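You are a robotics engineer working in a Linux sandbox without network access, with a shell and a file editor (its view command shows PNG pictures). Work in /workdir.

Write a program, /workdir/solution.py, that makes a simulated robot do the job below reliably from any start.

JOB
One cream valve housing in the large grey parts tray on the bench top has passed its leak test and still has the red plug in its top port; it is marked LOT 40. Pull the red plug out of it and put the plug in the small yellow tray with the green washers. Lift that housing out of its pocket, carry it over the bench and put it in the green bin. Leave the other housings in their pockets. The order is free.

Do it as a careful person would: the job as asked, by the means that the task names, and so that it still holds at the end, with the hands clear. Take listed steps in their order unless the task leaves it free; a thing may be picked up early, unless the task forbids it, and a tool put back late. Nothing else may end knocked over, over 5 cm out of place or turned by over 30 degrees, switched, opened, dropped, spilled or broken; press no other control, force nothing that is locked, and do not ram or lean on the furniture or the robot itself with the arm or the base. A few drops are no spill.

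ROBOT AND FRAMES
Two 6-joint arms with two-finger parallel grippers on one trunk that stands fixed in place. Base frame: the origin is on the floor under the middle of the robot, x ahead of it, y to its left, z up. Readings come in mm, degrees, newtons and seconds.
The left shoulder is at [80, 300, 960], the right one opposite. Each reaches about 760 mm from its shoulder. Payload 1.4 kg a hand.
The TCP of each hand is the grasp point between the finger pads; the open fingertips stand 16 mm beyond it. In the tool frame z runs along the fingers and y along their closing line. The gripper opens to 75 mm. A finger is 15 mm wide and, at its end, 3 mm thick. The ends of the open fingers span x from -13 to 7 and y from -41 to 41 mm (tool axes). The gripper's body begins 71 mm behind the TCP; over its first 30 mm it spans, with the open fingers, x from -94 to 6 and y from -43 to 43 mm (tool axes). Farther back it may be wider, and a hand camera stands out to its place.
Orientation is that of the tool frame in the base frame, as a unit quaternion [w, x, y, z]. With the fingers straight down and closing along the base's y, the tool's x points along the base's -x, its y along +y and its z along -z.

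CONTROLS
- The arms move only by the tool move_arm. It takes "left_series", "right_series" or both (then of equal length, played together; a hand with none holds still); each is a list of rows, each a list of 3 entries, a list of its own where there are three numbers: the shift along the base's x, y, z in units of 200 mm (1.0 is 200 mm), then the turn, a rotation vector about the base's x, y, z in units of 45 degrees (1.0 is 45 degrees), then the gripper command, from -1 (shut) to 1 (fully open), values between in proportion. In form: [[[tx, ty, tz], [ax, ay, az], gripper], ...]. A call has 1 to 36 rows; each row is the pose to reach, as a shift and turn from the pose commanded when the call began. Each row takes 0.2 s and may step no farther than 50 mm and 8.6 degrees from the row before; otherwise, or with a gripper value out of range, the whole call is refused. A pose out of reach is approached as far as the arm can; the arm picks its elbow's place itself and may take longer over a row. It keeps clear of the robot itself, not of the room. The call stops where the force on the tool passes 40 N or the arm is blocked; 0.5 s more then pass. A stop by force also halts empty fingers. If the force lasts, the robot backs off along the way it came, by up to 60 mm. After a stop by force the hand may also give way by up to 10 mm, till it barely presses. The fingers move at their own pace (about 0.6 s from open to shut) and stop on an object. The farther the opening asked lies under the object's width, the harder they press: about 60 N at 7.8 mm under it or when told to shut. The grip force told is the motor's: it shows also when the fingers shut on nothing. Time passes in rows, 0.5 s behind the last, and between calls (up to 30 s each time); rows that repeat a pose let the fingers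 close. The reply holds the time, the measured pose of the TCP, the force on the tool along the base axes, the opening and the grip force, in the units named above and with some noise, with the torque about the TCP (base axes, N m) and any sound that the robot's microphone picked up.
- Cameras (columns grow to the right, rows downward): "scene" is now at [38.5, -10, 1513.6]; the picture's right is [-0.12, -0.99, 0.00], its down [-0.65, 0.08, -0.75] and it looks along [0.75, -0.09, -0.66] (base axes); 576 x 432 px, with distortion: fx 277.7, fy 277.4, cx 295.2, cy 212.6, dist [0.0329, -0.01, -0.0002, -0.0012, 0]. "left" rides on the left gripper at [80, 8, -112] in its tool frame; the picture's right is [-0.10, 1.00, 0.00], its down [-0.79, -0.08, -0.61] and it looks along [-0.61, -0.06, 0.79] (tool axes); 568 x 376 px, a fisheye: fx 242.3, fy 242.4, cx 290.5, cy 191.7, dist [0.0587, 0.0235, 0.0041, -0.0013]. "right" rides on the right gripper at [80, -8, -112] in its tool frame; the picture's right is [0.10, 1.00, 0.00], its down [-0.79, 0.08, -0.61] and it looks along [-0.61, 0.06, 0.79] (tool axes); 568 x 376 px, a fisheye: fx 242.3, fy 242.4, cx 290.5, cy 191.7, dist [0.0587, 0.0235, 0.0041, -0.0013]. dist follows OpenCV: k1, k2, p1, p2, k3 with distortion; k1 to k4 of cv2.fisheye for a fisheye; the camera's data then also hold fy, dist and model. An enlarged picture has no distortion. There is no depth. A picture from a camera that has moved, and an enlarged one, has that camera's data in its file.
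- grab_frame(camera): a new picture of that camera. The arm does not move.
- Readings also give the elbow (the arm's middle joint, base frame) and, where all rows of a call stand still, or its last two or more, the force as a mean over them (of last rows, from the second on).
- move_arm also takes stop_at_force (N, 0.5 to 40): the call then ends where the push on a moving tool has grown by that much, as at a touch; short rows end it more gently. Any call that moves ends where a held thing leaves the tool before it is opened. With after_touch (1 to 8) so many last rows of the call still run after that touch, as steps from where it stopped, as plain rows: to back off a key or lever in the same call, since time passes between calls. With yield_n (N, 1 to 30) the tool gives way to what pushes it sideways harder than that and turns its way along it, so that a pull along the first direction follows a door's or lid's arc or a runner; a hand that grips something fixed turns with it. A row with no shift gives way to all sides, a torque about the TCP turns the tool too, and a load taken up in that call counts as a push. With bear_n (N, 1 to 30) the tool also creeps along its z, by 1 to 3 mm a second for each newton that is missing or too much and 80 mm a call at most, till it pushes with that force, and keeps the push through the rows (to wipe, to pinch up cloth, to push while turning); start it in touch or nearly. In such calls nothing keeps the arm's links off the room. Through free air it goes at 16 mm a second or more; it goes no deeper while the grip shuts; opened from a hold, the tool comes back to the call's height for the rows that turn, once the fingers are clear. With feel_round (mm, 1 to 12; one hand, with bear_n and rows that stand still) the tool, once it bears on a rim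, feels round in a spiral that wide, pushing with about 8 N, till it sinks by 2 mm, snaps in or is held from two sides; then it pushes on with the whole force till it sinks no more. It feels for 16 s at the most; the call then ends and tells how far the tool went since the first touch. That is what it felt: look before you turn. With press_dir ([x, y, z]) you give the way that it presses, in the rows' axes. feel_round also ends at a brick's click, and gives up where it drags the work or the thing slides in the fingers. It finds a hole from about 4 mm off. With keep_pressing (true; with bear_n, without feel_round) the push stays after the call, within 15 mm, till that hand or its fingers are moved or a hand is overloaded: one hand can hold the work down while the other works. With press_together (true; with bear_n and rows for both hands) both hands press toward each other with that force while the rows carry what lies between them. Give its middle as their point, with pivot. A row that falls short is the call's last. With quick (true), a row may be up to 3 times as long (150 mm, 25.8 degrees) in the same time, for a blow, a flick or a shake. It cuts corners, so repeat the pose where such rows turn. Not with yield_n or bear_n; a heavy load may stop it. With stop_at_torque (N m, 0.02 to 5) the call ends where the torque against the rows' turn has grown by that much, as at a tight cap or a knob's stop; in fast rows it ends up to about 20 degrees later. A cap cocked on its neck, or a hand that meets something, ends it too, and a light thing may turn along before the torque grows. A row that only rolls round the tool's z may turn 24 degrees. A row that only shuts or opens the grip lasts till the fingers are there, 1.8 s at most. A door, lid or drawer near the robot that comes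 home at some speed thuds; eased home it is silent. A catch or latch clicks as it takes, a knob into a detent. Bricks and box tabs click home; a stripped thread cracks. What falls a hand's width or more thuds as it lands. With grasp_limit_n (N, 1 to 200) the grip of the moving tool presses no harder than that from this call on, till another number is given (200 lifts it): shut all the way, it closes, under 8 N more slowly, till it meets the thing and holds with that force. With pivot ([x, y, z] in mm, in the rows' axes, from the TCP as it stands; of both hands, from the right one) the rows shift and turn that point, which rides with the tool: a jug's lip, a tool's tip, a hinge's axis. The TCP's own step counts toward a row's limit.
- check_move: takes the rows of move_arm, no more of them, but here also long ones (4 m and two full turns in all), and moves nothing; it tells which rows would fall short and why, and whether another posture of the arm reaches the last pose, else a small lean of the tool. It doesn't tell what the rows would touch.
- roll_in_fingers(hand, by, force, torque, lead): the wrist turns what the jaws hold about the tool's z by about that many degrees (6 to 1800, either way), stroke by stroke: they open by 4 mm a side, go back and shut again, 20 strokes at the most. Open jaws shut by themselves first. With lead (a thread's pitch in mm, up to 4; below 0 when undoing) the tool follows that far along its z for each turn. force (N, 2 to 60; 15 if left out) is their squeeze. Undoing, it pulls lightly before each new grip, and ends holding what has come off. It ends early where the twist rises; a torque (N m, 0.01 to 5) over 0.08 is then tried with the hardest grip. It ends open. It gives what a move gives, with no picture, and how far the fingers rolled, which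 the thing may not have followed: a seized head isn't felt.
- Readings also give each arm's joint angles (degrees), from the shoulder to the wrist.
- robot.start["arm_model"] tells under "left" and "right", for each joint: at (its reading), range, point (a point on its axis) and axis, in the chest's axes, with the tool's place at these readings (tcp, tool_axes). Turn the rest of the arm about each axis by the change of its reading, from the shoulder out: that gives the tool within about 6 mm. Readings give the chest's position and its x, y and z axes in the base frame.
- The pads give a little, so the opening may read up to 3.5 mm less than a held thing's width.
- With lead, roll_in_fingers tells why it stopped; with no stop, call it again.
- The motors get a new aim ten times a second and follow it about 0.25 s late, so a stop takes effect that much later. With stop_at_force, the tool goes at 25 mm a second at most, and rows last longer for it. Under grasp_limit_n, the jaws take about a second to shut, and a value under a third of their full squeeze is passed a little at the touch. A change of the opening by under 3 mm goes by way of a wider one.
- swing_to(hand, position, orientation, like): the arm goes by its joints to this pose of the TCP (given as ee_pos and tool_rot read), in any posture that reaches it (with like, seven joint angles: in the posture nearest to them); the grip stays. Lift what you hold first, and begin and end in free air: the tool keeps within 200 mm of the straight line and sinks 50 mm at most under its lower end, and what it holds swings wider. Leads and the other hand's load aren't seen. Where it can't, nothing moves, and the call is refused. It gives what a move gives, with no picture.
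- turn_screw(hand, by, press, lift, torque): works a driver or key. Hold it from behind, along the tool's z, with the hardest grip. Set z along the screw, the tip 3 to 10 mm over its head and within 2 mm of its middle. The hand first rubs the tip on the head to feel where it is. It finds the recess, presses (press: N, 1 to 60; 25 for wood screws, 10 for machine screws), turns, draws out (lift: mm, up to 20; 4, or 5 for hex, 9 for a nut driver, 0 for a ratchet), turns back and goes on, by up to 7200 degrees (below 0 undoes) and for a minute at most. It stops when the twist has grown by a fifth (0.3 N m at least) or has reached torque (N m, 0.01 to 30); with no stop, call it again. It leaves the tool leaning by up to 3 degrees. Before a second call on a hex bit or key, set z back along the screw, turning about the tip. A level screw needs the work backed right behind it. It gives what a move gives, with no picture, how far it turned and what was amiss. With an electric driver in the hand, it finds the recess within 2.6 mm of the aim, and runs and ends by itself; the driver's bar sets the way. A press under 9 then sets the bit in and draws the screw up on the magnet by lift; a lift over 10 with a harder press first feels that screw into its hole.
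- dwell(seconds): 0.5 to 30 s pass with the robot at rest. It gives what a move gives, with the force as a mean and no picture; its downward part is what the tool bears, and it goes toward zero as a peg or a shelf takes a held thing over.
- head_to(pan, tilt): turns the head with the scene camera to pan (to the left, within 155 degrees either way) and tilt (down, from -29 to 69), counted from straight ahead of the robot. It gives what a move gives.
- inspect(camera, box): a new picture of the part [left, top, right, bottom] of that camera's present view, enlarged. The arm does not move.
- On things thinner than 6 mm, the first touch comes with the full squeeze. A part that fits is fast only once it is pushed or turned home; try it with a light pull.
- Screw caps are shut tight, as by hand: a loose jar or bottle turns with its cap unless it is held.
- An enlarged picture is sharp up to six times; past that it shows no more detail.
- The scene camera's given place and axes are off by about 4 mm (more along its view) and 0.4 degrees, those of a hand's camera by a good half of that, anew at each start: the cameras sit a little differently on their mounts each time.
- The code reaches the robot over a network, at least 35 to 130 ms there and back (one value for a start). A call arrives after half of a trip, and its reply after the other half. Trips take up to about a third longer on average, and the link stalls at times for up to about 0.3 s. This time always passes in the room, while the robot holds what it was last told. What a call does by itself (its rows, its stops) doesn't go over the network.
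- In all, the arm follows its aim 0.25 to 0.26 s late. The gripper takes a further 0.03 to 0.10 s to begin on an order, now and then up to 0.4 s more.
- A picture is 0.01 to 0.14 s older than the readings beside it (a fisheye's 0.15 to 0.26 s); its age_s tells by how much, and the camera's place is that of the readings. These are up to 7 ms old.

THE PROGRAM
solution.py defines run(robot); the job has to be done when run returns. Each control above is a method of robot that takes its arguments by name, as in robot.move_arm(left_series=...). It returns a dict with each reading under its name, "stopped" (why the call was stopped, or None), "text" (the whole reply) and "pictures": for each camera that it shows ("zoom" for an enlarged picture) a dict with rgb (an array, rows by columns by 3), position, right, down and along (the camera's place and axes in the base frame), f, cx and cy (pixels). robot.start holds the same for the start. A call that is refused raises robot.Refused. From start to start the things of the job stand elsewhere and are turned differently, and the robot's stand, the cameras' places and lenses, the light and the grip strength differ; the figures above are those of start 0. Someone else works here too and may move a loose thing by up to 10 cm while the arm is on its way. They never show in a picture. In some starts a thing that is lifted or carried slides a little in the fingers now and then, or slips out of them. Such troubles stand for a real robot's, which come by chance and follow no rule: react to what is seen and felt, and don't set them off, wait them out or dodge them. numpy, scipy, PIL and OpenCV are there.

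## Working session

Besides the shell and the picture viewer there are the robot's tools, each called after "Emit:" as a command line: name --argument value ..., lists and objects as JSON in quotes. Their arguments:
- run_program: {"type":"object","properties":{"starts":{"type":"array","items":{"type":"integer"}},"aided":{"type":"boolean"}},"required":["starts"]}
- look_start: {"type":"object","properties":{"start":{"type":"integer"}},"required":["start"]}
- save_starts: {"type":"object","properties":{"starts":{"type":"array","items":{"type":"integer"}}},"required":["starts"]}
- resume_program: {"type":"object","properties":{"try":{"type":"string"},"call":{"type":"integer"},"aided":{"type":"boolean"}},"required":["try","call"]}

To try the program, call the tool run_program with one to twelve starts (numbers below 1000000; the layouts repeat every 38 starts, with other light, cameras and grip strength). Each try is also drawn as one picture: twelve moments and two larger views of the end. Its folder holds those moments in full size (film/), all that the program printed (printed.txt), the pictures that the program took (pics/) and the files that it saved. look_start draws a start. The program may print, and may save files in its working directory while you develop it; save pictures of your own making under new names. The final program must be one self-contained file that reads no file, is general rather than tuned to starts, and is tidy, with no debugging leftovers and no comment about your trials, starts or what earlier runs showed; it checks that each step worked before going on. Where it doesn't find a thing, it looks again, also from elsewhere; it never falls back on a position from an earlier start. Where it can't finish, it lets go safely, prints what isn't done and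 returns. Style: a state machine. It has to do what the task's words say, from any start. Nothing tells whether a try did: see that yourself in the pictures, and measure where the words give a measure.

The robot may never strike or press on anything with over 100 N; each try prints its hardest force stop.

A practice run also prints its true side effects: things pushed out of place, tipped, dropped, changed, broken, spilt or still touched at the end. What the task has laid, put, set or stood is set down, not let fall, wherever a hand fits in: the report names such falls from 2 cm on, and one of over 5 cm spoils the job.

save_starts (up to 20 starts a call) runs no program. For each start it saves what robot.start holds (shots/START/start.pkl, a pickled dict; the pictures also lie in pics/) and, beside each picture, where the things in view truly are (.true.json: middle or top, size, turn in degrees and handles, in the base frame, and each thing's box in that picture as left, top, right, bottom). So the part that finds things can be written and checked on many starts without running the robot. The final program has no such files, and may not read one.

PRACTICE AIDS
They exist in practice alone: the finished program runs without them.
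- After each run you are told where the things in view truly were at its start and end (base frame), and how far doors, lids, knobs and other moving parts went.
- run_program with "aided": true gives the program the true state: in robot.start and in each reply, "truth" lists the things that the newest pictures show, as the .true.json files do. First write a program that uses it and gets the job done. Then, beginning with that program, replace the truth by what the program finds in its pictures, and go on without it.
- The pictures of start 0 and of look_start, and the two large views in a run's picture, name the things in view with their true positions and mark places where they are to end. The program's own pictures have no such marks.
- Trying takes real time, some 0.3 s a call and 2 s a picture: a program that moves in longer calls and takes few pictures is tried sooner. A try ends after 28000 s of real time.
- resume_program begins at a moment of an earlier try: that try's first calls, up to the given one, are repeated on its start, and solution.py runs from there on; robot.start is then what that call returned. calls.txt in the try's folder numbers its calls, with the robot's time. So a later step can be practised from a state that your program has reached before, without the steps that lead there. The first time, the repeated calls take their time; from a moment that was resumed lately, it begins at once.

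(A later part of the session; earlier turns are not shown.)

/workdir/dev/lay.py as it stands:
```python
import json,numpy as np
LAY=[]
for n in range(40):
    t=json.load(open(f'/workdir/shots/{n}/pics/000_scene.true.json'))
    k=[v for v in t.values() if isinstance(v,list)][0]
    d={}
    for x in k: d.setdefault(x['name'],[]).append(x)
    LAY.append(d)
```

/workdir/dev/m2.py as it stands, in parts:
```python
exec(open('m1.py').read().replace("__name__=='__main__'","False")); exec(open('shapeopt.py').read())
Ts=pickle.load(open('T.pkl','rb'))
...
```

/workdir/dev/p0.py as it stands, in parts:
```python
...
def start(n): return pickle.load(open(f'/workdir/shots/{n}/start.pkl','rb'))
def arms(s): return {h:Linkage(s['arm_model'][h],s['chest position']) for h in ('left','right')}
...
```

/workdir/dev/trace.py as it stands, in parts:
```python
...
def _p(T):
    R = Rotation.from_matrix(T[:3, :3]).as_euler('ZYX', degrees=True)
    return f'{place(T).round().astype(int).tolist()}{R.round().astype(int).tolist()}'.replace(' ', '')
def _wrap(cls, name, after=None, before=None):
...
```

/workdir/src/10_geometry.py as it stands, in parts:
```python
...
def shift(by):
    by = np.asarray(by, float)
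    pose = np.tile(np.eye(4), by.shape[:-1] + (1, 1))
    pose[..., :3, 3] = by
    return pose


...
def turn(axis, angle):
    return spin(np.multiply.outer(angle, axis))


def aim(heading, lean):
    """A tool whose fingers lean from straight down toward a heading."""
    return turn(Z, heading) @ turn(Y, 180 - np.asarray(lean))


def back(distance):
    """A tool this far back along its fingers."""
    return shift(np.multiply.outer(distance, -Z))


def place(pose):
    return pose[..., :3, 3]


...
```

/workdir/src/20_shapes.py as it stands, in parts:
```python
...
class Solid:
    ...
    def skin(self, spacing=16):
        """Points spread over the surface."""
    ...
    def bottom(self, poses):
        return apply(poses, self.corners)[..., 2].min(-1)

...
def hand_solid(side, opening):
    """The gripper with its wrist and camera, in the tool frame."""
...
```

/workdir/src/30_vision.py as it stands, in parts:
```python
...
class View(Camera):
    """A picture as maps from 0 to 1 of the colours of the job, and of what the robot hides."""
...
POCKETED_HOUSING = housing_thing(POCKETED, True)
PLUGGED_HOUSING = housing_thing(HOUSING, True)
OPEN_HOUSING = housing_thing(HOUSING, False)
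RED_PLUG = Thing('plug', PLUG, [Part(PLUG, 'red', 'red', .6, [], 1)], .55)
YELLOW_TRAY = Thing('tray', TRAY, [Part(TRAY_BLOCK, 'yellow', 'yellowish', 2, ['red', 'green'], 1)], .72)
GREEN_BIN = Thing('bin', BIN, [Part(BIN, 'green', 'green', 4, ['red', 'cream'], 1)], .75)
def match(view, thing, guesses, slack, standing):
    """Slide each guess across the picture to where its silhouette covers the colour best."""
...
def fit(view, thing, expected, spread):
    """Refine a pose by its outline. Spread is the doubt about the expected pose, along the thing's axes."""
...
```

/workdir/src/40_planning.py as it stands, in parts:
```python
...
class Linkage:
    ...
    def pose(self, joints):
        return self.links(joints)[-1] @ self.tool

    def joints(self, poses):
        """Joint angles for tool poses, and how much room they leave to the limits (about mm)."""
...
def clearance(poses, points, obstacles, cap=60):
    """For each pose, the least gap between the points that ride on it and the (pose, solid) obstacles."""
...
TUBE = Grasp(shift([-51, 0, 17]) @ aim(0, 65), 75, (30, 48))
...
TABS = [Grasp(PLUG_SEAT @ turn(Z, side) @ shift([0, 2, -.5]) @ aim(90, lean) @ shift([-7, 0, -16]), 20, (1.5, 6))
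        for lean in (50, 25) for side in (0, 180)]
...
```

```bash
cd /workdir && cat > dev/q3.py <<'E'
exec(open('/workdir/dev/p0.py').read())
for x in (-51,-55,-60):
  for pitch in (30,45,55,65,75,85):
    g=shift([x,0,16])@aim(0,pitch)
    out=[]
    for tab in TABS:
        st=shift(np.outer([20,10,6,0],Z))@tab.pose@back([75,30,12,0])
        out.append(clearance(st,hand_solid('right',20).skin(16),[(g,hand_solid('left',38))]).round().astype(int).tolist())
    print(x,pitch,out)
E
python3 dev/q3.py; for s in 2 4 6; do echo == $s; grep -v "see scene" runs/019_start$s/trace.txt | cut -c1-200; done
```

```text
-51 30 [[-2, -19, -17, -20], [-2, -19, -17, -20], [-27, -30, -24, -28], [-27, -30, -23, -27]]
-51 45 [[4, -3, -11, -14], [4, -3, -8, -15], [2, -6, -18, -16], [3, -6, -12, -19]]
-51 55 [[19, 4, -8, -5], [19, 4, -4, -7], [16, 1, -7, -6], [16, 1, -7, -6]]
-51 65 [[28, 13, 5, 5], [28, 13, 5, 5], [31, 11, 5, 5], [31, 11, 9, 4]]
-51 75 [[38, 20, 21, 17], [38, 20, 21, 19], [45, 20, 20, 19], [45, 20, 20, 19]]
-51 85 [[50, 36, 26, 18], [50, 36, 26, 18], [59, 40, 28, 18], [59, 40, 28, 18]]
-55 30 [[-3, -21, -19, -18], [-3, -21, -19, -18], [-27, -28, -21, -26], [-27, -28, -21, -25]]
-55 45 [[6, -3, -11, -11], [6, -3, -8, -12], [5, -4, -15, -13], [5, -4, -9, -16]]
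-55 55 [[22, 5, -7, -3], [22, 6, -1, -3], [19, 3, -3, -5], [19, 3, -3, -5]]
-55 65 [[30, 14, 7, 8], [30, 15, 7, 7], [35, 13, 8, 9], [35, 13, 12, 8]]
-55 75 [[42, 24, 23, 20], [42, 24, 23, 22], [46, 24, 24, 22], [46, 24, 24, 22]]
-55 85 [[50, 39, 29, 22], [50, 39, 29, 22], [60, 43, 31, 22], [60, 44, 31, 22]]
-60 30 [[-5, -18, -19, -18], [-5, -18, -19, -17], [-22, -25, -18, -22], [-22, -25, -18, -22]]
-60 45 [[9, -3, -9, -9], [9, -3, -6, -9], [8, -4, -12, -9], [9, -4, -6, -12]]
-60 55 [[25, 7, -3, 1], [25, 9, 0, 1], [23, 6, 0, 0], [23, 6, 0, -2]]
-60 65 [[32, 16, 11, 12], [32, 17, 11, 11], [37, 15, 11, 14], [37, 15, 17, 12]]
-60 75 [[47, 29, 28, 25], [47, 29, 28, 25], [47, 28, 29, 27], [47, 29, 27, 27]]
-60 85 [[52, 43, 33, 27], [54, 43, 33, 27], [60, 48, 35, 27], [60, 48, 35, 27]]
== 2
  0    0.0 STATE begin
  2    1.8 STATE survey
  3    4.3   travel left [290,490,1130][-165,50,-180] [-2, 1, -2, -1, 1, 0]
  4    6.6   travel right [290,-490,1130][165,50,180] [2, -3, -1, 0, 1, 0]
 11    7.9 STATE pick_housing
 11    7.9   pick left 9.0 [-51,0,17][180,65,180] 75
 12   12.4   travel left [323,112,1026][180,65,-180] [-2, -2, 3, 1, -1, 0]
 15   13.7   see left housing OK [466,111,969][1,1,2] [0.79] 0.79 d [-8, 0, 7, 2, 0, 1] ([476.0, 113.0, 960.0], 0.0, 0)
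 19   17.5   see left housing OK [467,111,968][1,0,2] [0.82] 0.82 d [1, 1, -1, 0, 0, 0] ([476.0, 113.0, 960.0], 0.0, 0)
 24   22.9   settle left [ 0.7 -0.5  0.1  0.1 -0.1 -0.1] room 116
 25   24.1   grip left 0 37.4 [417,110,985][176,65,175]
 28   27.3   see left housing OK [463,114,1024][1,3,4] [0.44, 0.82, 0.79, 0.39] 0.79 d [1, 1, -2, 0, 0, 0] ([469.0, 114.0, 1017.0], 0.0, 4)
 28   27.3   held left [-52,-1,19][179,65,180] 37.3
 28   27.3 STATE pull_plug
 30   28.9   see left housing OK [463,114,1024][1,4,4] [0.78, 0.47, 0.79, 0.37] 0.78 d [0, 0, 0, 0, 0, 0] ([469.0, 114.0, 1017.0], 0.0, 4)
 30   28.9   held left [-53,-1,19][179,65,179] 37.3
 31   32.0   travel left [396,64,1099][102,67,141] [2, 0, 3, -2, 2, 0]
 31   32.0   meet right 25.7 [-5,-6,48][-90,50,180]
 32   35.3   travel right [374,-22,1190][-121,61,-168] [-2, -2, 0, 0, 0, 0]
 35   36.4   see right housing OK [449,20,1073][-43,-7,7] [0.69] 0.69 d [7, -10, -15, -4, 2, -2] ([441.0, 26.0, 1079.0], -43.0, 10)
 40   41.0   see right housing OK [448,23,1074][-43,-8,7] [0.67] 0.67 d [-1, 2, 1, 0, 0, 0] ([441.0, 27.0, 1079.0], -43.0, 10)
 43   43.4   see right housing OK [447,23,1074][-43,-7,7] [0.62] 0.62 d [0, 1, 0, 0, 0, 0] ([441.0, 27.0, 1079.0], -43.0, 10)
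 44   44.6   settle right [ 0.2  0.1 -0.6 -0.6  0.2  0. ] room 78
 45   46.1   grip right 0 2.9 [433,24,1121][-121,57,-166]
 53   54.7    TEXT ['heard: pop']
 56   57.3   see right plug OK [393,19,1196][-40,-5,3] [0.85, 0.75, 0.64, 0.68] 0.85 d [-1, 0, -2, -8, 7, -1] ([386.0, 20.0, 1202.0], -41.0, 15)
 56   57.3   held right [0,-8,16][-90,60,180] 2.9
 56   57.3 STATE stow_plug
 58   64.3   travel left [420,138,1045][-154,66,180] [4, 2, 11, 0, 0, 0]
 58   64.3   descent 19.1 [3,-3,23][155,25,-20]
 59   67.8   travel right [530,-46,1020][135,37,146] [-4, 2, 16, 0, -2, 0]
 61   68.9   see right plug OK [528,-37,1022][-111,27,-26] [0.98, 0.97, 0.91, 0.96] 0.98 d [-4, 1, 1, 3, 9, 5] ([526.0, -36.0, 1027.0], -112.0, 30)
 61   68.9   held right [1,-6,14][-91,71,178] 2.9
 63   70.4   see right tray OK [560,-100,898][91,3,3] [0.99, 0.99] 0.99 d [6, -8, -3, -3, 3, 0] ([557.0, -93.0, 912.0], 92.0, 0)
 63   70.4   descent 18.8 [-2,0,23][138,22,-24]
 67   74.7   see right tray OK [560,-99,897][91,3,2] [1.0] 1.0 d [1, 1, -1, 0, -1, 0] ([557.0, -93.0, 912.0], 92.0, 0)
 70   77.2   see right tray OK [562,-100,896][91,3,2] [1.0] 1.0 d [2, -1, 0, 0, 0, 0] ([557.0, -93.0, 912.0], 92.0, 0)
 73   79.8   see right tray OK [562,-99,896][92,3,2] [1.0] 1.0 d [0, 2, 0, 0, 0, 0] ([557.0, -93.0, 912.0], 92.0, 0)
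 74   81.2   settle right [-0.4  1.  -1.3 -0.2  0.   0. ] room 85
 77   83.7   lowered 9.7 of 8
 78   85.0   grip right 17 16.9 [562,-101,931][121,45,153]
 81   88.4 STATE survey
 82   92.7   travel right [290,-490,1130][165,50,180] [-2, -2, 8, 1, -1, 0]
 88   92.7   stowed? plug True
 88   92.7 STATE hand_over
 90   95.0   see left housing OK [471,163,1034][27,-1,1] [0.85, 0.89, 0.52, 0.58] 0.85 d [0, -1, 0, 0, 0, 0] ([478.0, 167.0, 1028.0], 26.0, 1)
 90   95.0   held left [-53,0,19][178,65,179] 37.3
 91   99.8   travel left [474,131,1070][66,40,143] [-3, 3, -5, 0, 1, 1]
 91   99.8   meet right 45.7 [59,0,33][0,30,180]
 92  103.8   travel right [464,-48,1102][-60,42,-143] [0, 1, 0, 0, 0, 0]
 94  104.9   see right housing OK [488,89,1022][-79,15,24] [0.77] 0.77 d [-1, -3, -13, -2, 3, 0] ([484.0, 89.0, 1029.0], -80.0, 28)
 98  108.6   see right housing OK [487,89,1024][-79,15,26] [0.82] 0.82 d [-1, 0, 2, 0, -2, -1] ([484.0, 89.0, 1029.0], -80.0, 28)
103  113.8   settle right [ 0.4 -0.2 -0.9 -0.1  0.1 -0.1] room 68
104  115.3   grip right 0 26.7 [485,21,1037][-63,41,-147]
105  116.5   grip left 75 75.1 [472,134,1069][66,40,143]
107  121.9   travel left [290,490,1130][-165,50,-180] [0, -1, 8, 1, 0, -1]
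109  123.0   see right housing OK [484,89,1022][-79,15,25] [0.82, 0.71, 0.59, 0.42] 0.82 d [-2, 2, 0, 0, 0, 1] ([482.0, 89.0, 1026.0], -80.0, 28)
109  123.0   held right [61,1,33][-1,30,180] 26.7
109  123.0 STATE stow_housing
109  123.0   descent 20.2 [3,0,54][-91,-11,0]
110  129.2   travel right [410,-286,1172][115,35,153] [-1, 6, -7, -1, 2, 1]
112  130.3   see right housing OK [458,-320,1143][130,7,-20] [0.86, 0.67, 0.58, 0.47] 0.86 d [-1, 1, 1, 0, 0, 0] ([459.0, -319.0, 1147.0], 129.0, 24)
112  130.3   held right [60,1,31][0,30,180] 26.7
114  131.8   see right bin OK [441,-354,895][-139,-4,0] [1.0, 0.68] 1.0 d [-5, -13, -5, -3, 2, 1] ([448.0, -339.0, 962.0], -140.0, 0)
114  131.8   descent 22.8 [1,2,54][-91,-9,0]
117  134.9   see right bin OK [439,-351,895][-139,-4,0] [0.99] 0.99 d [-2, 3, 0, 0, 0, 0] ([448.0, -339.0, 962.0], -140.0, 0)
121  139.0   see right bin OK [443,-350,896][-139,-4,0] [0.98] 0.98 d [4, 1, 1, 1, -1, 0] ([448.0, -339.0, 962.0], -140.0, 0)
125  142.8   see right bin OK [444,-346,896][-139,-4,0] [1.0] 1.0 d [1, 4, 1, 0, 0, 0] ([448.0, -339.0, 962.0], -140.0, 0)
126  144.7   settle right [-0.3 -0.1 -1.   0.3 -0.3 -0.2] room 40
131  149.1   lowered 1.5 of 20
132  150.3   grip right 41 40.9 [413,-304,997][131,21,-177]
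135  154.6 STATE survey
136  156.6   travel right [290,-490,1130][165,50,180] [-1, -2, 0, 1, 0, 0]
142  156.6   stowed? housing True
144  156.6   stowed? plug True
144  156.6 STATE report
== 4
  0    0.0 STATE begin
  2    2.8 STATE survey
  3    5.2   travel left [290,490,1130][-165,50,-180] [-1, -1, 2, 0, 0, 0]
  4    7.7   travel right [290,-490,1130][165,50,180] [-2, 2, 0, 1, 0, 0]
 11    8.8 STATE pick_housing
 11    8.8   pick left 9.0 [-51,0,17][180,65,180] 75
 12   12.4   travel left [381,211,1026][-180,65,-180] [3, 1, 5, 1, -1, -1]
 15   13.5   see left housing OK [513,207,981][0,-1,-1] [0.78] 0.78 d [-19, -3, 19, -1, -1, 0] ([526.0, 213.0, 960.0], 0.0, 0)
 18   15.9   see left housing OK [512,205,982][0,-1,-1] [0.78] 0.78 d [-1, -2, 1, 0, 0, 0] ([526.0, 213.0, 960.0], 0.0, 0)
 22   19.6   see left housing OK [513,212,979][0,-2,-1] [0.78] 0.78 d [1, 7, -3, 0, 0, 0] ([526.0, 213.0, 960.0], 0.0, 0)
 26   22.5   see left housing OK [512,214,980][2,-2,-1] [0.7] 0.7 d [-1, 2, 1, 0, 0, 1] ([526.0, 213.0, 960.0], 0.0, 0)
 31   27.6   settle left [ 0.7  0.4  0.5 -0.  -0.   0. ] room 103
 32   29.0   grip left 0 37.3 [461,212,996][-175,67,-176]
 35   32.1   see left housing OK [508,219,1031][1,2,0] [0.77, 0.76, 0.42, 0.38] 0.76 d [2, 4, -4, 0, 0, 0] ([518.0, 217.0, 1014.0], 1.0, 4)
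 35   32.1   held left [-53,-4,20][180,65,-180] 37.3
 35   32.1 STATE pull_plug
 37   33.6   see left housing OK [508,219,1031][1,2,0] [0.8, 0.49, 0.76, 0.41] 0.76 d [0, 0, 0, 0, 0, 0] ([518.0, 217.0, 1014.0], 1.0, 4)
 37   33.6   held left [-53,-4,20][180,65,180] 37.3
 38   36.3   travel left [447,166,1105][103,51,136] [2, 4, 2, -2, 1, 0]
 38   36.3   meet right 21.6 [-5,-6,48][-90,50,180]
 39   40.1   travel right [434,63,1166][-143,73,164] [-2, -6, 2, 0, 0, 0]
 42   41.2   see right housing OK [501,152,1081][-38,10,25] [0.68] 0.68 d [4, 5, -5, 4, 3, -1] ([503.0, 144.0, 1064.0], -38.0, 23)
 48   46.2   see right housing OK [499,151,1080][-38,9,25] [0.62] 0.62 d [-2, -1, -1, 0, 0, 0] ([503.0, 144.0, 1064.0], -38.0, 23)
 51   48.5   see right housing OK [499,151,1079][-38,9,25] [0.64] 0.64 d [0, 0, -1, 0, 0, 0] ([503.0, 144.0, 1065.0], -38.0, 23)
 55   52.2   settle right [ 0.6  0.   0.8  0.  -0.2 -0.2] room 63
 56   53.4   grip right 0 3.0 [485,130,1122][-158,73,148]
 65   62.6    TEXT ['heard: pop']
 68   65.1   see right plug OK [449,91,1203][-35,9,21] [0.86, 0.72, 0.63, 0.68] 0.86 d [1, 1, -2, -9, 6, 2] ([450.0, 87.0, 1191.0], -35.0, 30)
 68   65.1   held right [0,-9,16][-90,61,180] 3.0
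 68   65.1 STATE stow_plug
 70   72.2   travel left [466,243,1047][-155,65,180] [3, 3, 9, 2, 1, 1]
 70   72.2   descent 15.3 [5,4,23][176,36,-27]
 71   75.4   travel right [603,24,1017][133,28,130] [-6, -1, 8, 1, -1, 0]
 73   76.5   see right plug OK [605,33,1014][-107,43,-11] [0.98, 0.98, 0.91, 0.77] 0.98 d [2, -1, 1, -2, -7, -7] ([601.0, 29.0, 1003.0], -106.0, 41)
 73   76.5   held right [1,-7,16][-90,51,180] 3.0
 75   77.9   see right tray OK [614,35,912][71,-3,2] [1.0, 1.0] 1.0 d [-6, 10, 13, 3, 0, -1] ([609.0, 27.0, 912.0], -107.0, 0)
 75   77.9   descent 19.9 [-4,-3,23][180,27,-8]
 81   83.7   see right tray OK [611,38,913][71,-4,1] [1.0] 1.0 d [-3, 3, 1, 0, -1, 0] ([609.0, 27.0, 912.0], -107.0, 0)
 86   87.5   see right tray OK [613,34,911][71,-4,1] [1.0] 1.0 d [2, -3, -2, 0, 0, 0] ([609.0, 27.0, 912.0], -107.0, 0)
 89   90.0   see right tray OK [614,33,911][71,-3,1] [0.99] 0.99 d [1, -1, 0, 0, 0, 0] ([609.0, 27.0, 912.0], -107.0, 0)
 90   91.3   settle right [-1.1  1.2  0.5 -0.1 -0.4 -0.3] room 33
 93   93.9   lowered 11.1 of 8
 94   95.1   grip right 17 17.2 [609,22,946][136,36,141]
 97   98.4 STATE survey
 98  102.9   travel right [290,-490,1130][165,50,180] [-2, -3, 12, 0, -1, 0]
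104  102.9   stowed? plug True
104  102.9 STATE hand_over
106  105.0   see left housing OK [514,271,1034][26,0,2] [0.86, 0.89, 0.52, 0.48] 0.86 d [0, -1, 1, 0, 0, 0] ([524.0, 277.0, 1019.0], 27.0, 6)
106  105.0   held left [-52,-3,20][179,65,179] 37.1
107  109.8   travel left [477,178,1092][55,37,128] [0, 0, -6, -1, 3, 1]
107  109.8   meet right 44.8 [59,0,33][0,30,180]
108  113.9   travel right [461,0,1133][-56,34,-135] [-2, -2, -3, -1, 1, 0]
110  115.1   see right housing OK [503,131,1055][-78,15,33] [0.71] 0.71 d [2, -3, -8, 3, 5, 0] ([503.0, 129.0, 1038.0], -76.0, 35)
113  117.8   see right housing OK [503,135,1051][-76,18,33] [0.87] 0.87 d [0, 5, -4, 3, 0, 2] ([503.0, 129.0, 1038.0], -76.0, 35)
119  122.4   see right housing OK [503,135,1051][-77,18,34] [0.87] 0.87 d [0, -1, 0, 1, -1, -1] ([503.0, 129.0, 1038.0], -76.0, 35)
123  126.8   settle right [ 0.2 -0.2 -0.6 -0.1  0.1 -0.1] room 64
124  128.5   grip right 0 31.4 [498,68,1058][-56,42,-135]
125  129.7   grip left 75 74.6 [478,178,1087][57,39,129]
127  134.9   travel left [290,490,1130][-165,50,-180] [2, 0, 6, 1, 0, -1]
129  136.0   see right housing OK [501,135,1048][-77,18,34] [0.84, 0.6, 0.53, 0.47] 0.84 d [0, 1, 0, 0, 0, 1] ([503.0, 128.0, 1036.0], -76.0, 36)
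129  136.0   held right [60,0,34][-1,30,180] 31.4
129  136.0 STATE stow_housing
129  136.0   descent 20.0 [1,-6,55][91,-7,0]
130  141.3   travel right [488,-201,1170][174,47,171] [0, 4, -8, -1, 2, 1]
132  142.4   see right housing OK [555,-194,1148][-180,16,-5] [0.82, 0.66, 0.64, 0.58] 0.82 d [0, 0, 1, 0, 0, 0] ([551.0, -192.0, 1139.0], -177.0, 15)
132  142.4   held right [60,0,33][0,30,180] 31.4
134  143.8   see right bin OK [575,-188,908][87,-1,-2] [0.98, 0.87] 0.98 d [2, 8, 8, 1, -1, -2] ([561.0, -194.0, 962.0], 88.0, 0)
134  143.8   descent 21.2 [4,-7,55][93,-7,0]
138  147.6   see right bin OK [576,-187,909][87,-2,-2] [0.98] 0.98 d [1, 1, 1, 0, 0, 0] ([561.0, -194.0, 962.0], 88.0, 0)
143  152.1   see right bin OK [574,-189,906][87,-1,-2] [0.95] 0.95 d [-2, -2, -2, -1, 0, 0] ([561.0, -194.0, 962.0], 88.0, 0)
147  155.8   see right bin OK [571,-189,904][87,-1,-2] [0.99] 0.99 d [-3, 1, -3, 0, 0, 0] ([561.0, -194.0, 962.0], 88.0, 0)
149  158.3   settle right [ 2.  -0.1 -1.  -0.   0.2  0. ] room 34
155  163.3   lowered 6.1 of 20
156  164.5   grip right 45 45.3 [522,-187,999][179,26,178]
159  168.6 STATE survey
160  171.0   travel right [290,-490,1130][165,50,180] [-1, -2, 3, 0, 0, 0]
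166  171.0   stowed? housing True
168  171.0   stowed? plug True
168  171.0 STATE report
== 6
  0    0.0 STATE begin
  2    1.8 STATE survey
  3    3.9   travel left [290,490,1130][-165,50,-180] [-3, 2, -7, -1, 1, 0]
  4    6.1   travel right [290,-490,1130][165,50,180] [2, 0, -2, 0, 1, 0]
 15   10.8 STATE pick_housing
 15   10.8   pick left 9.0 [-51,0,17][180,65,180] 75
 16   14.2   travel left [422,161,1023][-180,65,-180] [1, -4, 8, 0, -1, 0]
 20   16.1   see left housing OK [573,160,968][2,1,-1] [0.76] 0.76 d [0, -2, 8, -1, 0, 1] ([576.0, 163.0, 960.0], 0.0, 0)
 24   19.7   see left housing OK [575,163,967][3,1,-2] [0.69] 0.69 d [2, 3, 0, -1, 0, 1] ([576.0, 163.0, 960.0], 0.0, 0)
 33   27.6   settle left [ 0.5  0.4  2.9 -0.2 -0.3  0.1] room 148
 34   29.3   grip left 0 37.7 [524,161,988][-172,65,-174]
 35   29.3 SETBACK in call the housing slipped out of the left hand
 35   29.3 STATE recover
 36   32.7 STATE survey
 37   35.3   travel left [290,490,1130][-165,50,-180] [-2, -1, 4, 0, -1, 1]
 47   38.5   stowed? housing False
 48   38.5   loose? housing [556,159,974][0,1,0]
 48   38.5 STATE pick_housing
 48   38.5   pick left 9.0 [-51,0,17][180,65,180] 75
 49   43.1   travel left [406,159,1040][-180,64,-180] [2, -1, 8, 0, 0, -1]
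 52   44.9   see left housing OK [570,157,968][1,1,-2] [0.79] 0.79 d [14, -1, -6, -2, 0, 1] ([574.0, 164.0, 960.0], 0.0, 0)
 56   48.7   see left housing OK [571,164,968][2,0,-2] [0.61] 0.61 d [1, 7, 0, 0, -1, 1] ([574.0, 164.0, 960.0], 0.0, 0)
 57   50.4   settle left [-1.  -0.5 -0.4 -0.   0.3 -0.1] room 143
 58   52.1   grip left 0 37.7 [520,163,985][-174,64,-175]
 61   55.4   see left housing OK [574,166,1025][2,4,-1] [0.78, 0.41, 0.44, 0.76] 0.76 d [4, 2, -2, 0, 0, 0] ([574.0, 164.0, 1018.0], 0.0, 3)
 61   55.4   held left [-55,-1,18][180,65,-180] 37.7
 61   55.4 STATE pull_plug
 63   56.8   see left housing OK [574,166,1025][2,4,-1] [0.5, 0.8, 0.4, 0.78] 0.78 d [0, 0, 0, 0, 0, 0] ([574.0, 164.0, 1018.0], 0.0, 3)
 63   56.8   held left [-55,-1,18][180,66,-180] 37.7
 64   59.5   travel left [482,144,1099][97,53,133] [2, 0, 5, -2, 1, -1]
 64   59.5   meet right 33.2 [-5,-6,48][-90,50,180]
 65   63.0   travel right [457,37,1168][-137,74,175] [-3, -1, 1, 0, 0, 0]
 68   64.1   see right housing OK [530,113,1066][-43,4,22] [0.67] 0.67 d [0, -1, -21, 1, 3, -1] ([529.0, 112.0, 1077.0], -44.0, 24)
 71   66.3   see right housing OK [532,111,1066][-44,4,22] [0.64] 0.64 d [2, -2, 0, 0, 0, 0] ([529.0, 112.0, 1077.0], -44.0, 24)
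 77   71.0   see right housing OK [530,113,1069][-43,4,23] [0.59] 0.59 d [-2, 2, 3, 0, 0, 1] ([529.0, 112.0, 1077.0], -44.0, 24)
 80   73.2   see right housing OK [530,112,1069][-43,4,23] [0.63] 0.63 d [0, 0, 0, 0, 0, 0] ([529.0, 112.0, 1077.0], -44.0, 24)
 81   74.3   settle right [-0.7 -1.  -0.2 -0.2  0.4 -0.3] room 66
 82   75.4   grip right 0 2.9 [513,94,1112][-147,73,166]
 90   83.3    TEXT ['heard: pop']
 93   85.7   see right plug OK [471,67,1198][-40,5,20] [0.9, 0.73, 0.69, 0.66] 0.9 d [-1, 2, -1, -8, 7, 1] ([466.0, 69.0, 1207.0], -41.0, 32)
 93   85.7   held right [2,-9,15][-91,61,179] 3.0
 93   85.7 STATE stow_plug
 94   87.8   travel left [513,224,1042][170,65,-180] [-4, 0, -4, 2, 2, 0]
 94   87.8   descent 19.2 [2,-3,22][180,2,-13]
 95   90.4   travel right [519,-37,1020][-172,43,179] [-5, -1, 4, 1, 0, 0]
 97   91.5   see right plug OK [516,-36,1007][-80,1,-27] [0.94, 0.91, 0.89, 0.72] 0.94 d [-2, 0, 1, -2, 10, 0] ([516.0, -32.0, 1014.0], -79.0, 5)
 97   91.5   held right [2,-10,13][-92,71,178] 3.0
 99   92.8   see right tray OK [558,-64,892][99,0,4] [1.0, 1.0] 1.0 d [1, -5, -10, 0, 4, -1] ([558.0, -61.0, 912.0], -81.0, 0)
 99   92.8   descent 18.8 [-8,0,23][-179,0,-26]
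106   98.9   see right tray OK [558,-62,894][99,-1,4] [1.0] 1.0 d [0, 2, 2, 0, 0, 0] ([558.0, -61.0, 912.0], -81.0, 0)
114  105.0   see right tray OK [559,-61,894][99,-1,4] [1.0] 1.0 d [1, 1, 0, 0, 0, 0] ([558.0, -61.0, 912.0], -81.0, 0)
122  111.4   see right tray OK [561,-62,894][99,-1,3] [1.0] 1.0 d [2, -1, 0, 0, 0, 0] ([558.0, -61.0, 912.0], -81.0, 0)
124  113.2   settle right [-0.4  0.2 -0.1  0.3 -0.3  0. ] room 65
126  114.8   lowered 8.4 of 8
127  115.9   grip right 17 17.0 [561,-71,932][-171,41,178]
130  119.0 STATE survey
131  122.8   travel right [290,-490,1130][165,50,180] [0, -3, 8, 0, -1, 0]
141  126.2   stowed? plug True
141  126.2 STATE hand_over
143  127.8   see left housing OK [562,218,1014][-9,3,2] [0.77, 0.53, 0.82, 0.61] 0.77 d [0, 0, 0, 0, 0, 0] ([561.0, 216.0, 1006.0], -11.0, 4)
143  127.8   held left [-55,-1,18][179,66,-180] 37.2
144  131.6   travel left [503,210,1073][67,24,120] [9, -1, -1, -2, 2, -1]
145  132.4   meet right 44.8 [59,0,33][0,30,180]
146  136.8   travel right [525,27,1087][-31,30,-115] [-7, -1, 1, -1, 0, 0]
148  137.9   see right housing OK [539,176,1028][-62,17,52] [0.7] 0.7 d [-1, -2, -19, 1, 3, -4] ([540.0, 179.0, 1036.0], -60.0, 54)
151  140.3   see right housing OK [539,174,1028][-64,18,55] [0.67] 0.67 d [0, -2, 1, 3, -2, -3] ([540.0, 178.0, 1036.0], -60.0, 54)
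155  143.6   see right housing OK [541,175,1027][-63,17,52] [0.7] 0.7 d [1, 1, -1, -3, 2, 2] ([540.0, 178.0, 1036.0], -60.0, 54)
158  145.6   see right housing OK [543,171,1029][-64,17,53] [0.77] 0.77 d [3, -3, 1, 1, 0, -1] ([540.0, 178.0, 1036.0], -60.0, 54)
167  153.4   settle right [-0.9  1.  -2.   0.   0.2  0.2] room 75
168  154.6   grip right 0 29.4 [549,104,1031][-35,33,-114]
169  155.8   grip left 75 74.9 [503,212,1074][66,24,120]
171  160.7   travel left [290,490,1130][-165,50,-180] [1, 0, 0, 0, 0, 0]
173  161.8   see right housing OK [541,171,1026][-64,18,52] [0.81, 0.53, 0.58, 0.5] 0.81 d [-3, 1, 0, 0, 0, 0] ([538.0, 177.0, 1031.0], -63.0, 56)
173  161.8   held right [61,2,32][1,30,-180] 26.7
173  161.8 STATE stow_housing
173  161.8   descent 18.1 [-4,2,63][94,-15,17]
174  167.3   travel right [460,-317,1179][-76,5,-135] [1, 1, -5, 1, 2, 1]
176  168.4   see right housing OK [487,-267,1136][-96,-15,45] [0.93, 0.7, 0.56, 0.44] 0.93 d [0, 0, 1, 0, 0, 0] ([488.0, -266.0, 1142.0], -96.0, 48)
176  168.4   held right [60,2,31][1,30,-180] 26.7
178  169.8   see right bin OK [509,-282,886][-5,2,0] [0.88, 0.94] 0.94 d [-12, 3, -10, 4, 0, 179] ([514.0, -285.0, 962.0], 176.0, 0)
178  169.8   descent 19.6 [5,-1,63][-86,-15,16]
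182  173.4   see right bin OK [507,-281,888][-5,2,0] [0.85] 0.85 d [-1, 1, 3, 0, 0, 0] ([514.0, -285.0, 962.0], 176.0, 0)
186  176.8   see right bin OK [509,-280,890][-5,2,0] [0.86] 0.86 d [1, 1, 1, 0, 0, 0] ([514.0, -285.0, 962.0], 176.0, 0)
190  180.1   see right bin OK [510,-282,891][-5,2,0] [0.83] 0.83 d [1, -2, 1, 0, 0, 0] ([514.0, -285.0, 962.0], 176.0, 0)
191  181.8   settle right [ 0.1  1.4  1.6  0.2 -0.1  0.2] room 25
199  188.2   lowered 7.5 of 20
200  189.6   grip right 41 41.0 [516,-332,999][-82,15,-163]
203  193.4 STATE survey
204  197.2   travel right [290,-490,1130][165,50,180] [2, -1, 4, -1, 1, 0]
214  200.4   stowed? housing True
216  200.4   stowed? plug True
216  200.4 STATE report
```

```bash
cd /workdir && cat dev/sheet.py; python3 dev/sheet.py 019_start3 15 18 23 31 40 46
```

```text
import sys,cv2,glob,numpy as np
run=glob.glob(f'/workdir/runs/{sys.argv[1]}*')[0]; ns=sys.argv[2:]
fs=[f'{run}/fit_{int(n):03d}.jpg' if n.isdigit() else glob.glob(f'{run}/{n}*')[-1] for n in ns] or sorted(glob.glob(run+'/fit_*.jpg'))
k=min(len(fs),4 if len(fs)>6 or len(fs)==4 else 3) if len(fs)<13 else 6; s=min(568,1560//k)
o=np.zeros((s*((len(fs)+k-1)//k),s*k,3),np.uint8)
for i,f in enumerate(fs):
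    im=cv2.imread(f); r=s/max(im.shape[:2]); im=cv2.resize(im,None,fx=r,fy=r,interpolation=cv2.INTER_AREA)[:s,:s]
    o[i//k*s:i//k*s+im.shape[0],i%k*s:i%k*s+im.shape[1]]=im
cv2.imwrite('/workdir/pics/sheet.png',o)
```

View /workdir/pics/sheet.png

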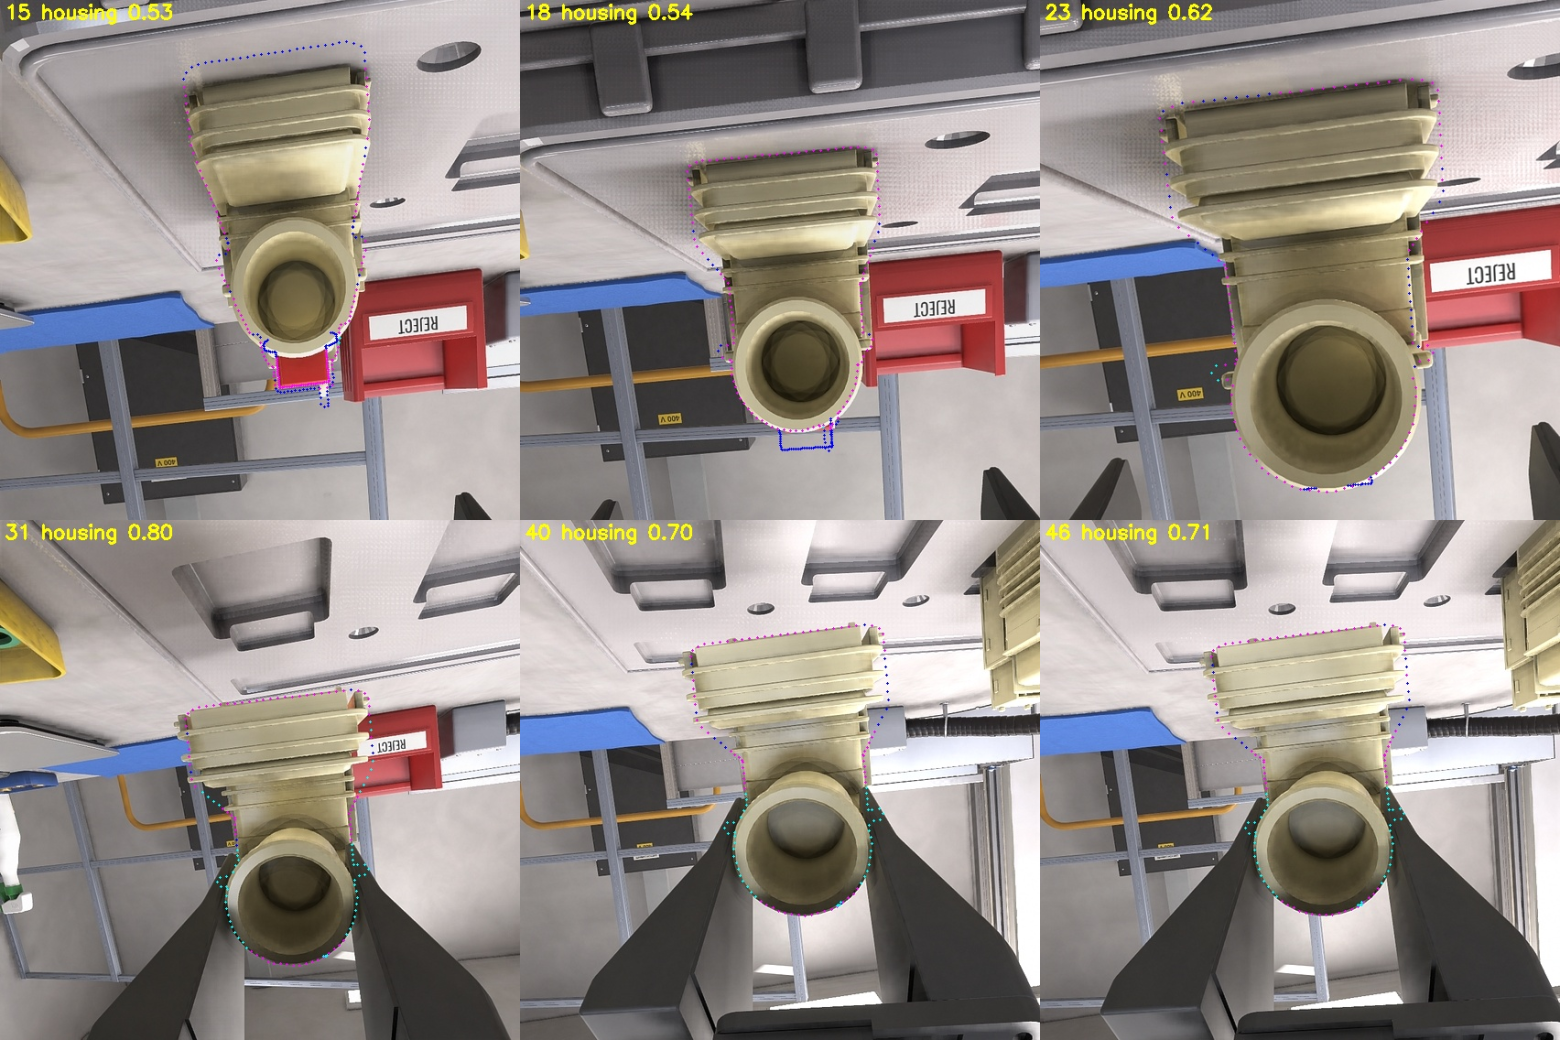

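```bash
cd /workdir && cat > dev/q4.py <<'E'
exec(open('/workdir/dev/p0.py').read())
import sys
def load(run,n):
    d=pickle.load(open(f'/workdir/runs/{run}/fit_{n:03d}.pkl','rb'))
    v=View(d['cam'],d['picture'],d['white']); v.maps['hidden']=d['hidden'].astype(np.float32)
    th=POCKETED_HOUSING if d['pocket'] else {('housing',2):PLUGGED_HOUSING,('housing',1):OPEN_HOUSING,('plug',1):RED_PLUG,('tray',1):YELLOW_TRAY,('bin',1):GREEN_BIN}[d['name'],d['parts']]
    return d,v,th
def P(T):
    R = Rotation.from_matrix(T[:3, :3]).as_euler('ZYX', degrees=True)
    return f'{place(T).round().astype(int).tolist()}{R.round().astype(int).tolist()}'.replace(' ', '')
if __name__=='__main__':
  for run,ns in (('019_start3',(15,18,23)),('019_start2',(15,19)),('019_start4',(15,22,26)),('019_start6',(20,24,52,56))):
    for n in ns:
        d,v,th=load(run,n)
        g=np.reshape(d['guesses'],(-1,4,4))[0]
        out=[]
        for p in (-16,-8,0,8,16):
            s=match(v,th,[g@turn(Y,p)],45,False)[0]
            f=fit(v,th,s,(15,15,15,6,8,6)); out.append(f'{P(f.pose)} {f.quality:.2f}')
        print(run,n,*out)
E
python3 dev/q4.py
```

```text
019_start3 15 [482,165,943][0,0,-1] 0.64 [473,165,944][-1,-4,-1] 0.56 [474,165,943][-1,-3,-1] 0.53 [471,166,943][0,5,0] 0.79 [457,164,930][-1,16,-3] 0.42
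019_start3 18 [476,162,957][-3,-12,1] 0.38 [471,164,956][0,-9,1] 0.36 [472,165,949][0,-1,0] 0.54 [474,165,942][0,5,1] 0.63 [475,162,938][-3,8,0] 0.74
019_start3 23 [471,165,964][1,-15,2] 0.48 [471,164,959][-1,-8,-1] 0.51 [475,163,952][-2,-1,0] 0.60 [476,163,944][-2,5,0] 0.69 [474,168,938][2,11,1] 0.67
019_start2 15 [483,109,971][-1,-7,1] 0.60 [468,111,969][1,0,2] 0.74 [466,111,969][1,1,2] 0.78 [466,110,969][1,1,2] 0.81 [468,107,952][-2,14,2] 0.63
019_start2 19 [465,112,969][1,-15,1] 0.30 [470,113,974][3,-7,3] 0.46 [467,112,968][1,0,2] 0.82 [467,111,968][0,0,2] 0.79 [466,109,951][0,16,1] 0.56
019_start4 15 [529,207,984][-1,-10,-1] 0.55 [516,207,982][1,-3,-1] 0.70 [513,207,981][0,-1,-1] 0.78 [513,207,981][0,-1,-1] 0.78 [516,203,966][-3,12,0] 0.62
019_start4 22 [509,209,980][0,-21,-2] 0.30 [510,211,984][-1,-6,-2] 0.59 [513,211,979][0,-2,-1] 0.76 [500,210,971][0,3,-5] 0.68 [513,208,963][-2,13,-3] 0.58
019_start4 26 [507,212,995][1,-17,-1] 0.52 [507,210,989][-2,-10,-2] 0.47 [511,214,981][1,-2,-1] 0.65 [513,209,977][-2,1,-1] 0.78 [510,214,964][2,13,-1] 0.61
019_start6 20 [573,157,978][-1,-11,0] 0.44 [575,160,968][2,0,-1] 0.73 [572,160,968][2,1,-1] 0.76 [572,160,968][2,1,-1] 0.77 [574,162,955][4,12,-1] 0.61
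019_start6 24 [571,163,981][3,-13,-2] 0.44 [571,162,975][2,-6,-3] 0.52 [575,163,967][3,1,-2] 0.68 [576,163,964][3,4,-3] 0.80 [575,163,956][3,11,-1] 0.66
019_start6 52 [572,157,973][0,-5,-3] 0.52 [568,157,969][-1,-7,-3] 0.59 [570,157,968][1,1,-2] 0.78 [570,157,968][1,1,-2] 0.80 [555,158,964][-2,10,-2] 0.56
019_start6 56 [568,163,984][1,-18,-2] 0.49 [568,164,975][1,-6,-2] 0.53 [571,164,968][2,0,-2] 0.63 [572,164,964][2,4,-3] 0.78 [579,165,958][4,10,-1] 0.51
```

```bash
cd /workdir
cat > dev/q5.py <<'E'
exec(open('/workdir/dev/p0.py').read())
for pitch in (65,69,72):
  g=shift([-54,0,17])@aim(0,pitch); res=[]
  for n in range(38):
    s=start(n); L=arms(s)['left']; hp=shift(np.array(LAY[n]['red port plug'][0]['centre'])-[-5.1,0,33])
    st=hp@g@back([110,45,0]); st=np.concatenate([st,[shift(Z*80)@st[-1]]])
    res.append(L.joints(st)[1].min())
    low=hand_solid('left',76).bottom(st[2])
  print(pitch,np.round(res).astype(int).tolist(),low)
E
python3 dev/q5.py; tail -3 runs/019_start3/printed.txt; ls runs/019_start3 runs/019_start3/film | head -50
```

```text
65 [101, 84, 100, 89, 90, 105, 116, 84, 90, 89, 101, 101, 100, 78, 117, 101, 90, 89, 101, 101, 115, 100, 90, 116, 90, 116, 78, 90, 101, 90, 116, 101, 100, 101, 101, 101, 116, 101] 925.7289103186292
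69 [86, 69, 90, 77, 75, 90, 101, 69, 75, 77, 86, 86, 90, 66, 102, 86, 75, 77, 86, 86, 100, 91, 75, 101, 75, 100, 66, 75, 86, 75, 101, 86, 90, 86, 86, 86, 101, 86] 916.0274774430984
72 [75, 57, 84, 67, 64, 79, 90, 58, 64, 67, 75, 75, 84, 55, 91, 75, 64, 67, 75, 75, 89, 84, 64, 90, 64, 90, 55, 64, 75, 64, 90, 75, 84, 75, 75, 75, 90, 75] 908.9438106764582
pull_plug: there is no place where the hands can meet
pull_plug: there is no place where the hands can meet
Not done: the plug is still in the housing; the plug was not seen in the yellow tray; the housing was not seen in the green bin
runs/019_start3:
calls.txt
film
film.png
fit_007.jpg
fit_007.pkl
fit_009.jpg
fit_009.pkl
fit_011.jpg
fit_011.pkl
fit_015.jpg
fit_015.pkl
fit_018.jpg
fit_018.pkl
fit_023.jpg
fit_023.pkl
fit_031.jpg
fit_031.pkl
fit_033.jpg
fit_033.pkl
fit_036.jpg
fit_036.pkl
fit_038.jpg
fit_038.pkl
fit_040.jpg
fit_040.pkl
fit_042.jpg
fit_042.pkl
fit_044.jpg
fit_044.pkl
fit_046.jpg
fit_046.pkl
fit_048.jpg
fit_048.pkl
fit_050.jpg
fit_050.pkl
fit_052.jpg
fit_052.pkl
fit_054.jpg
fit_054.pkl
fit_056.jpg
fit_056.pkl
fit_058.jpg
fit_058.pkl
pics
printed.txt
solution.py
trace.txt

runs/019_start3/film:
```

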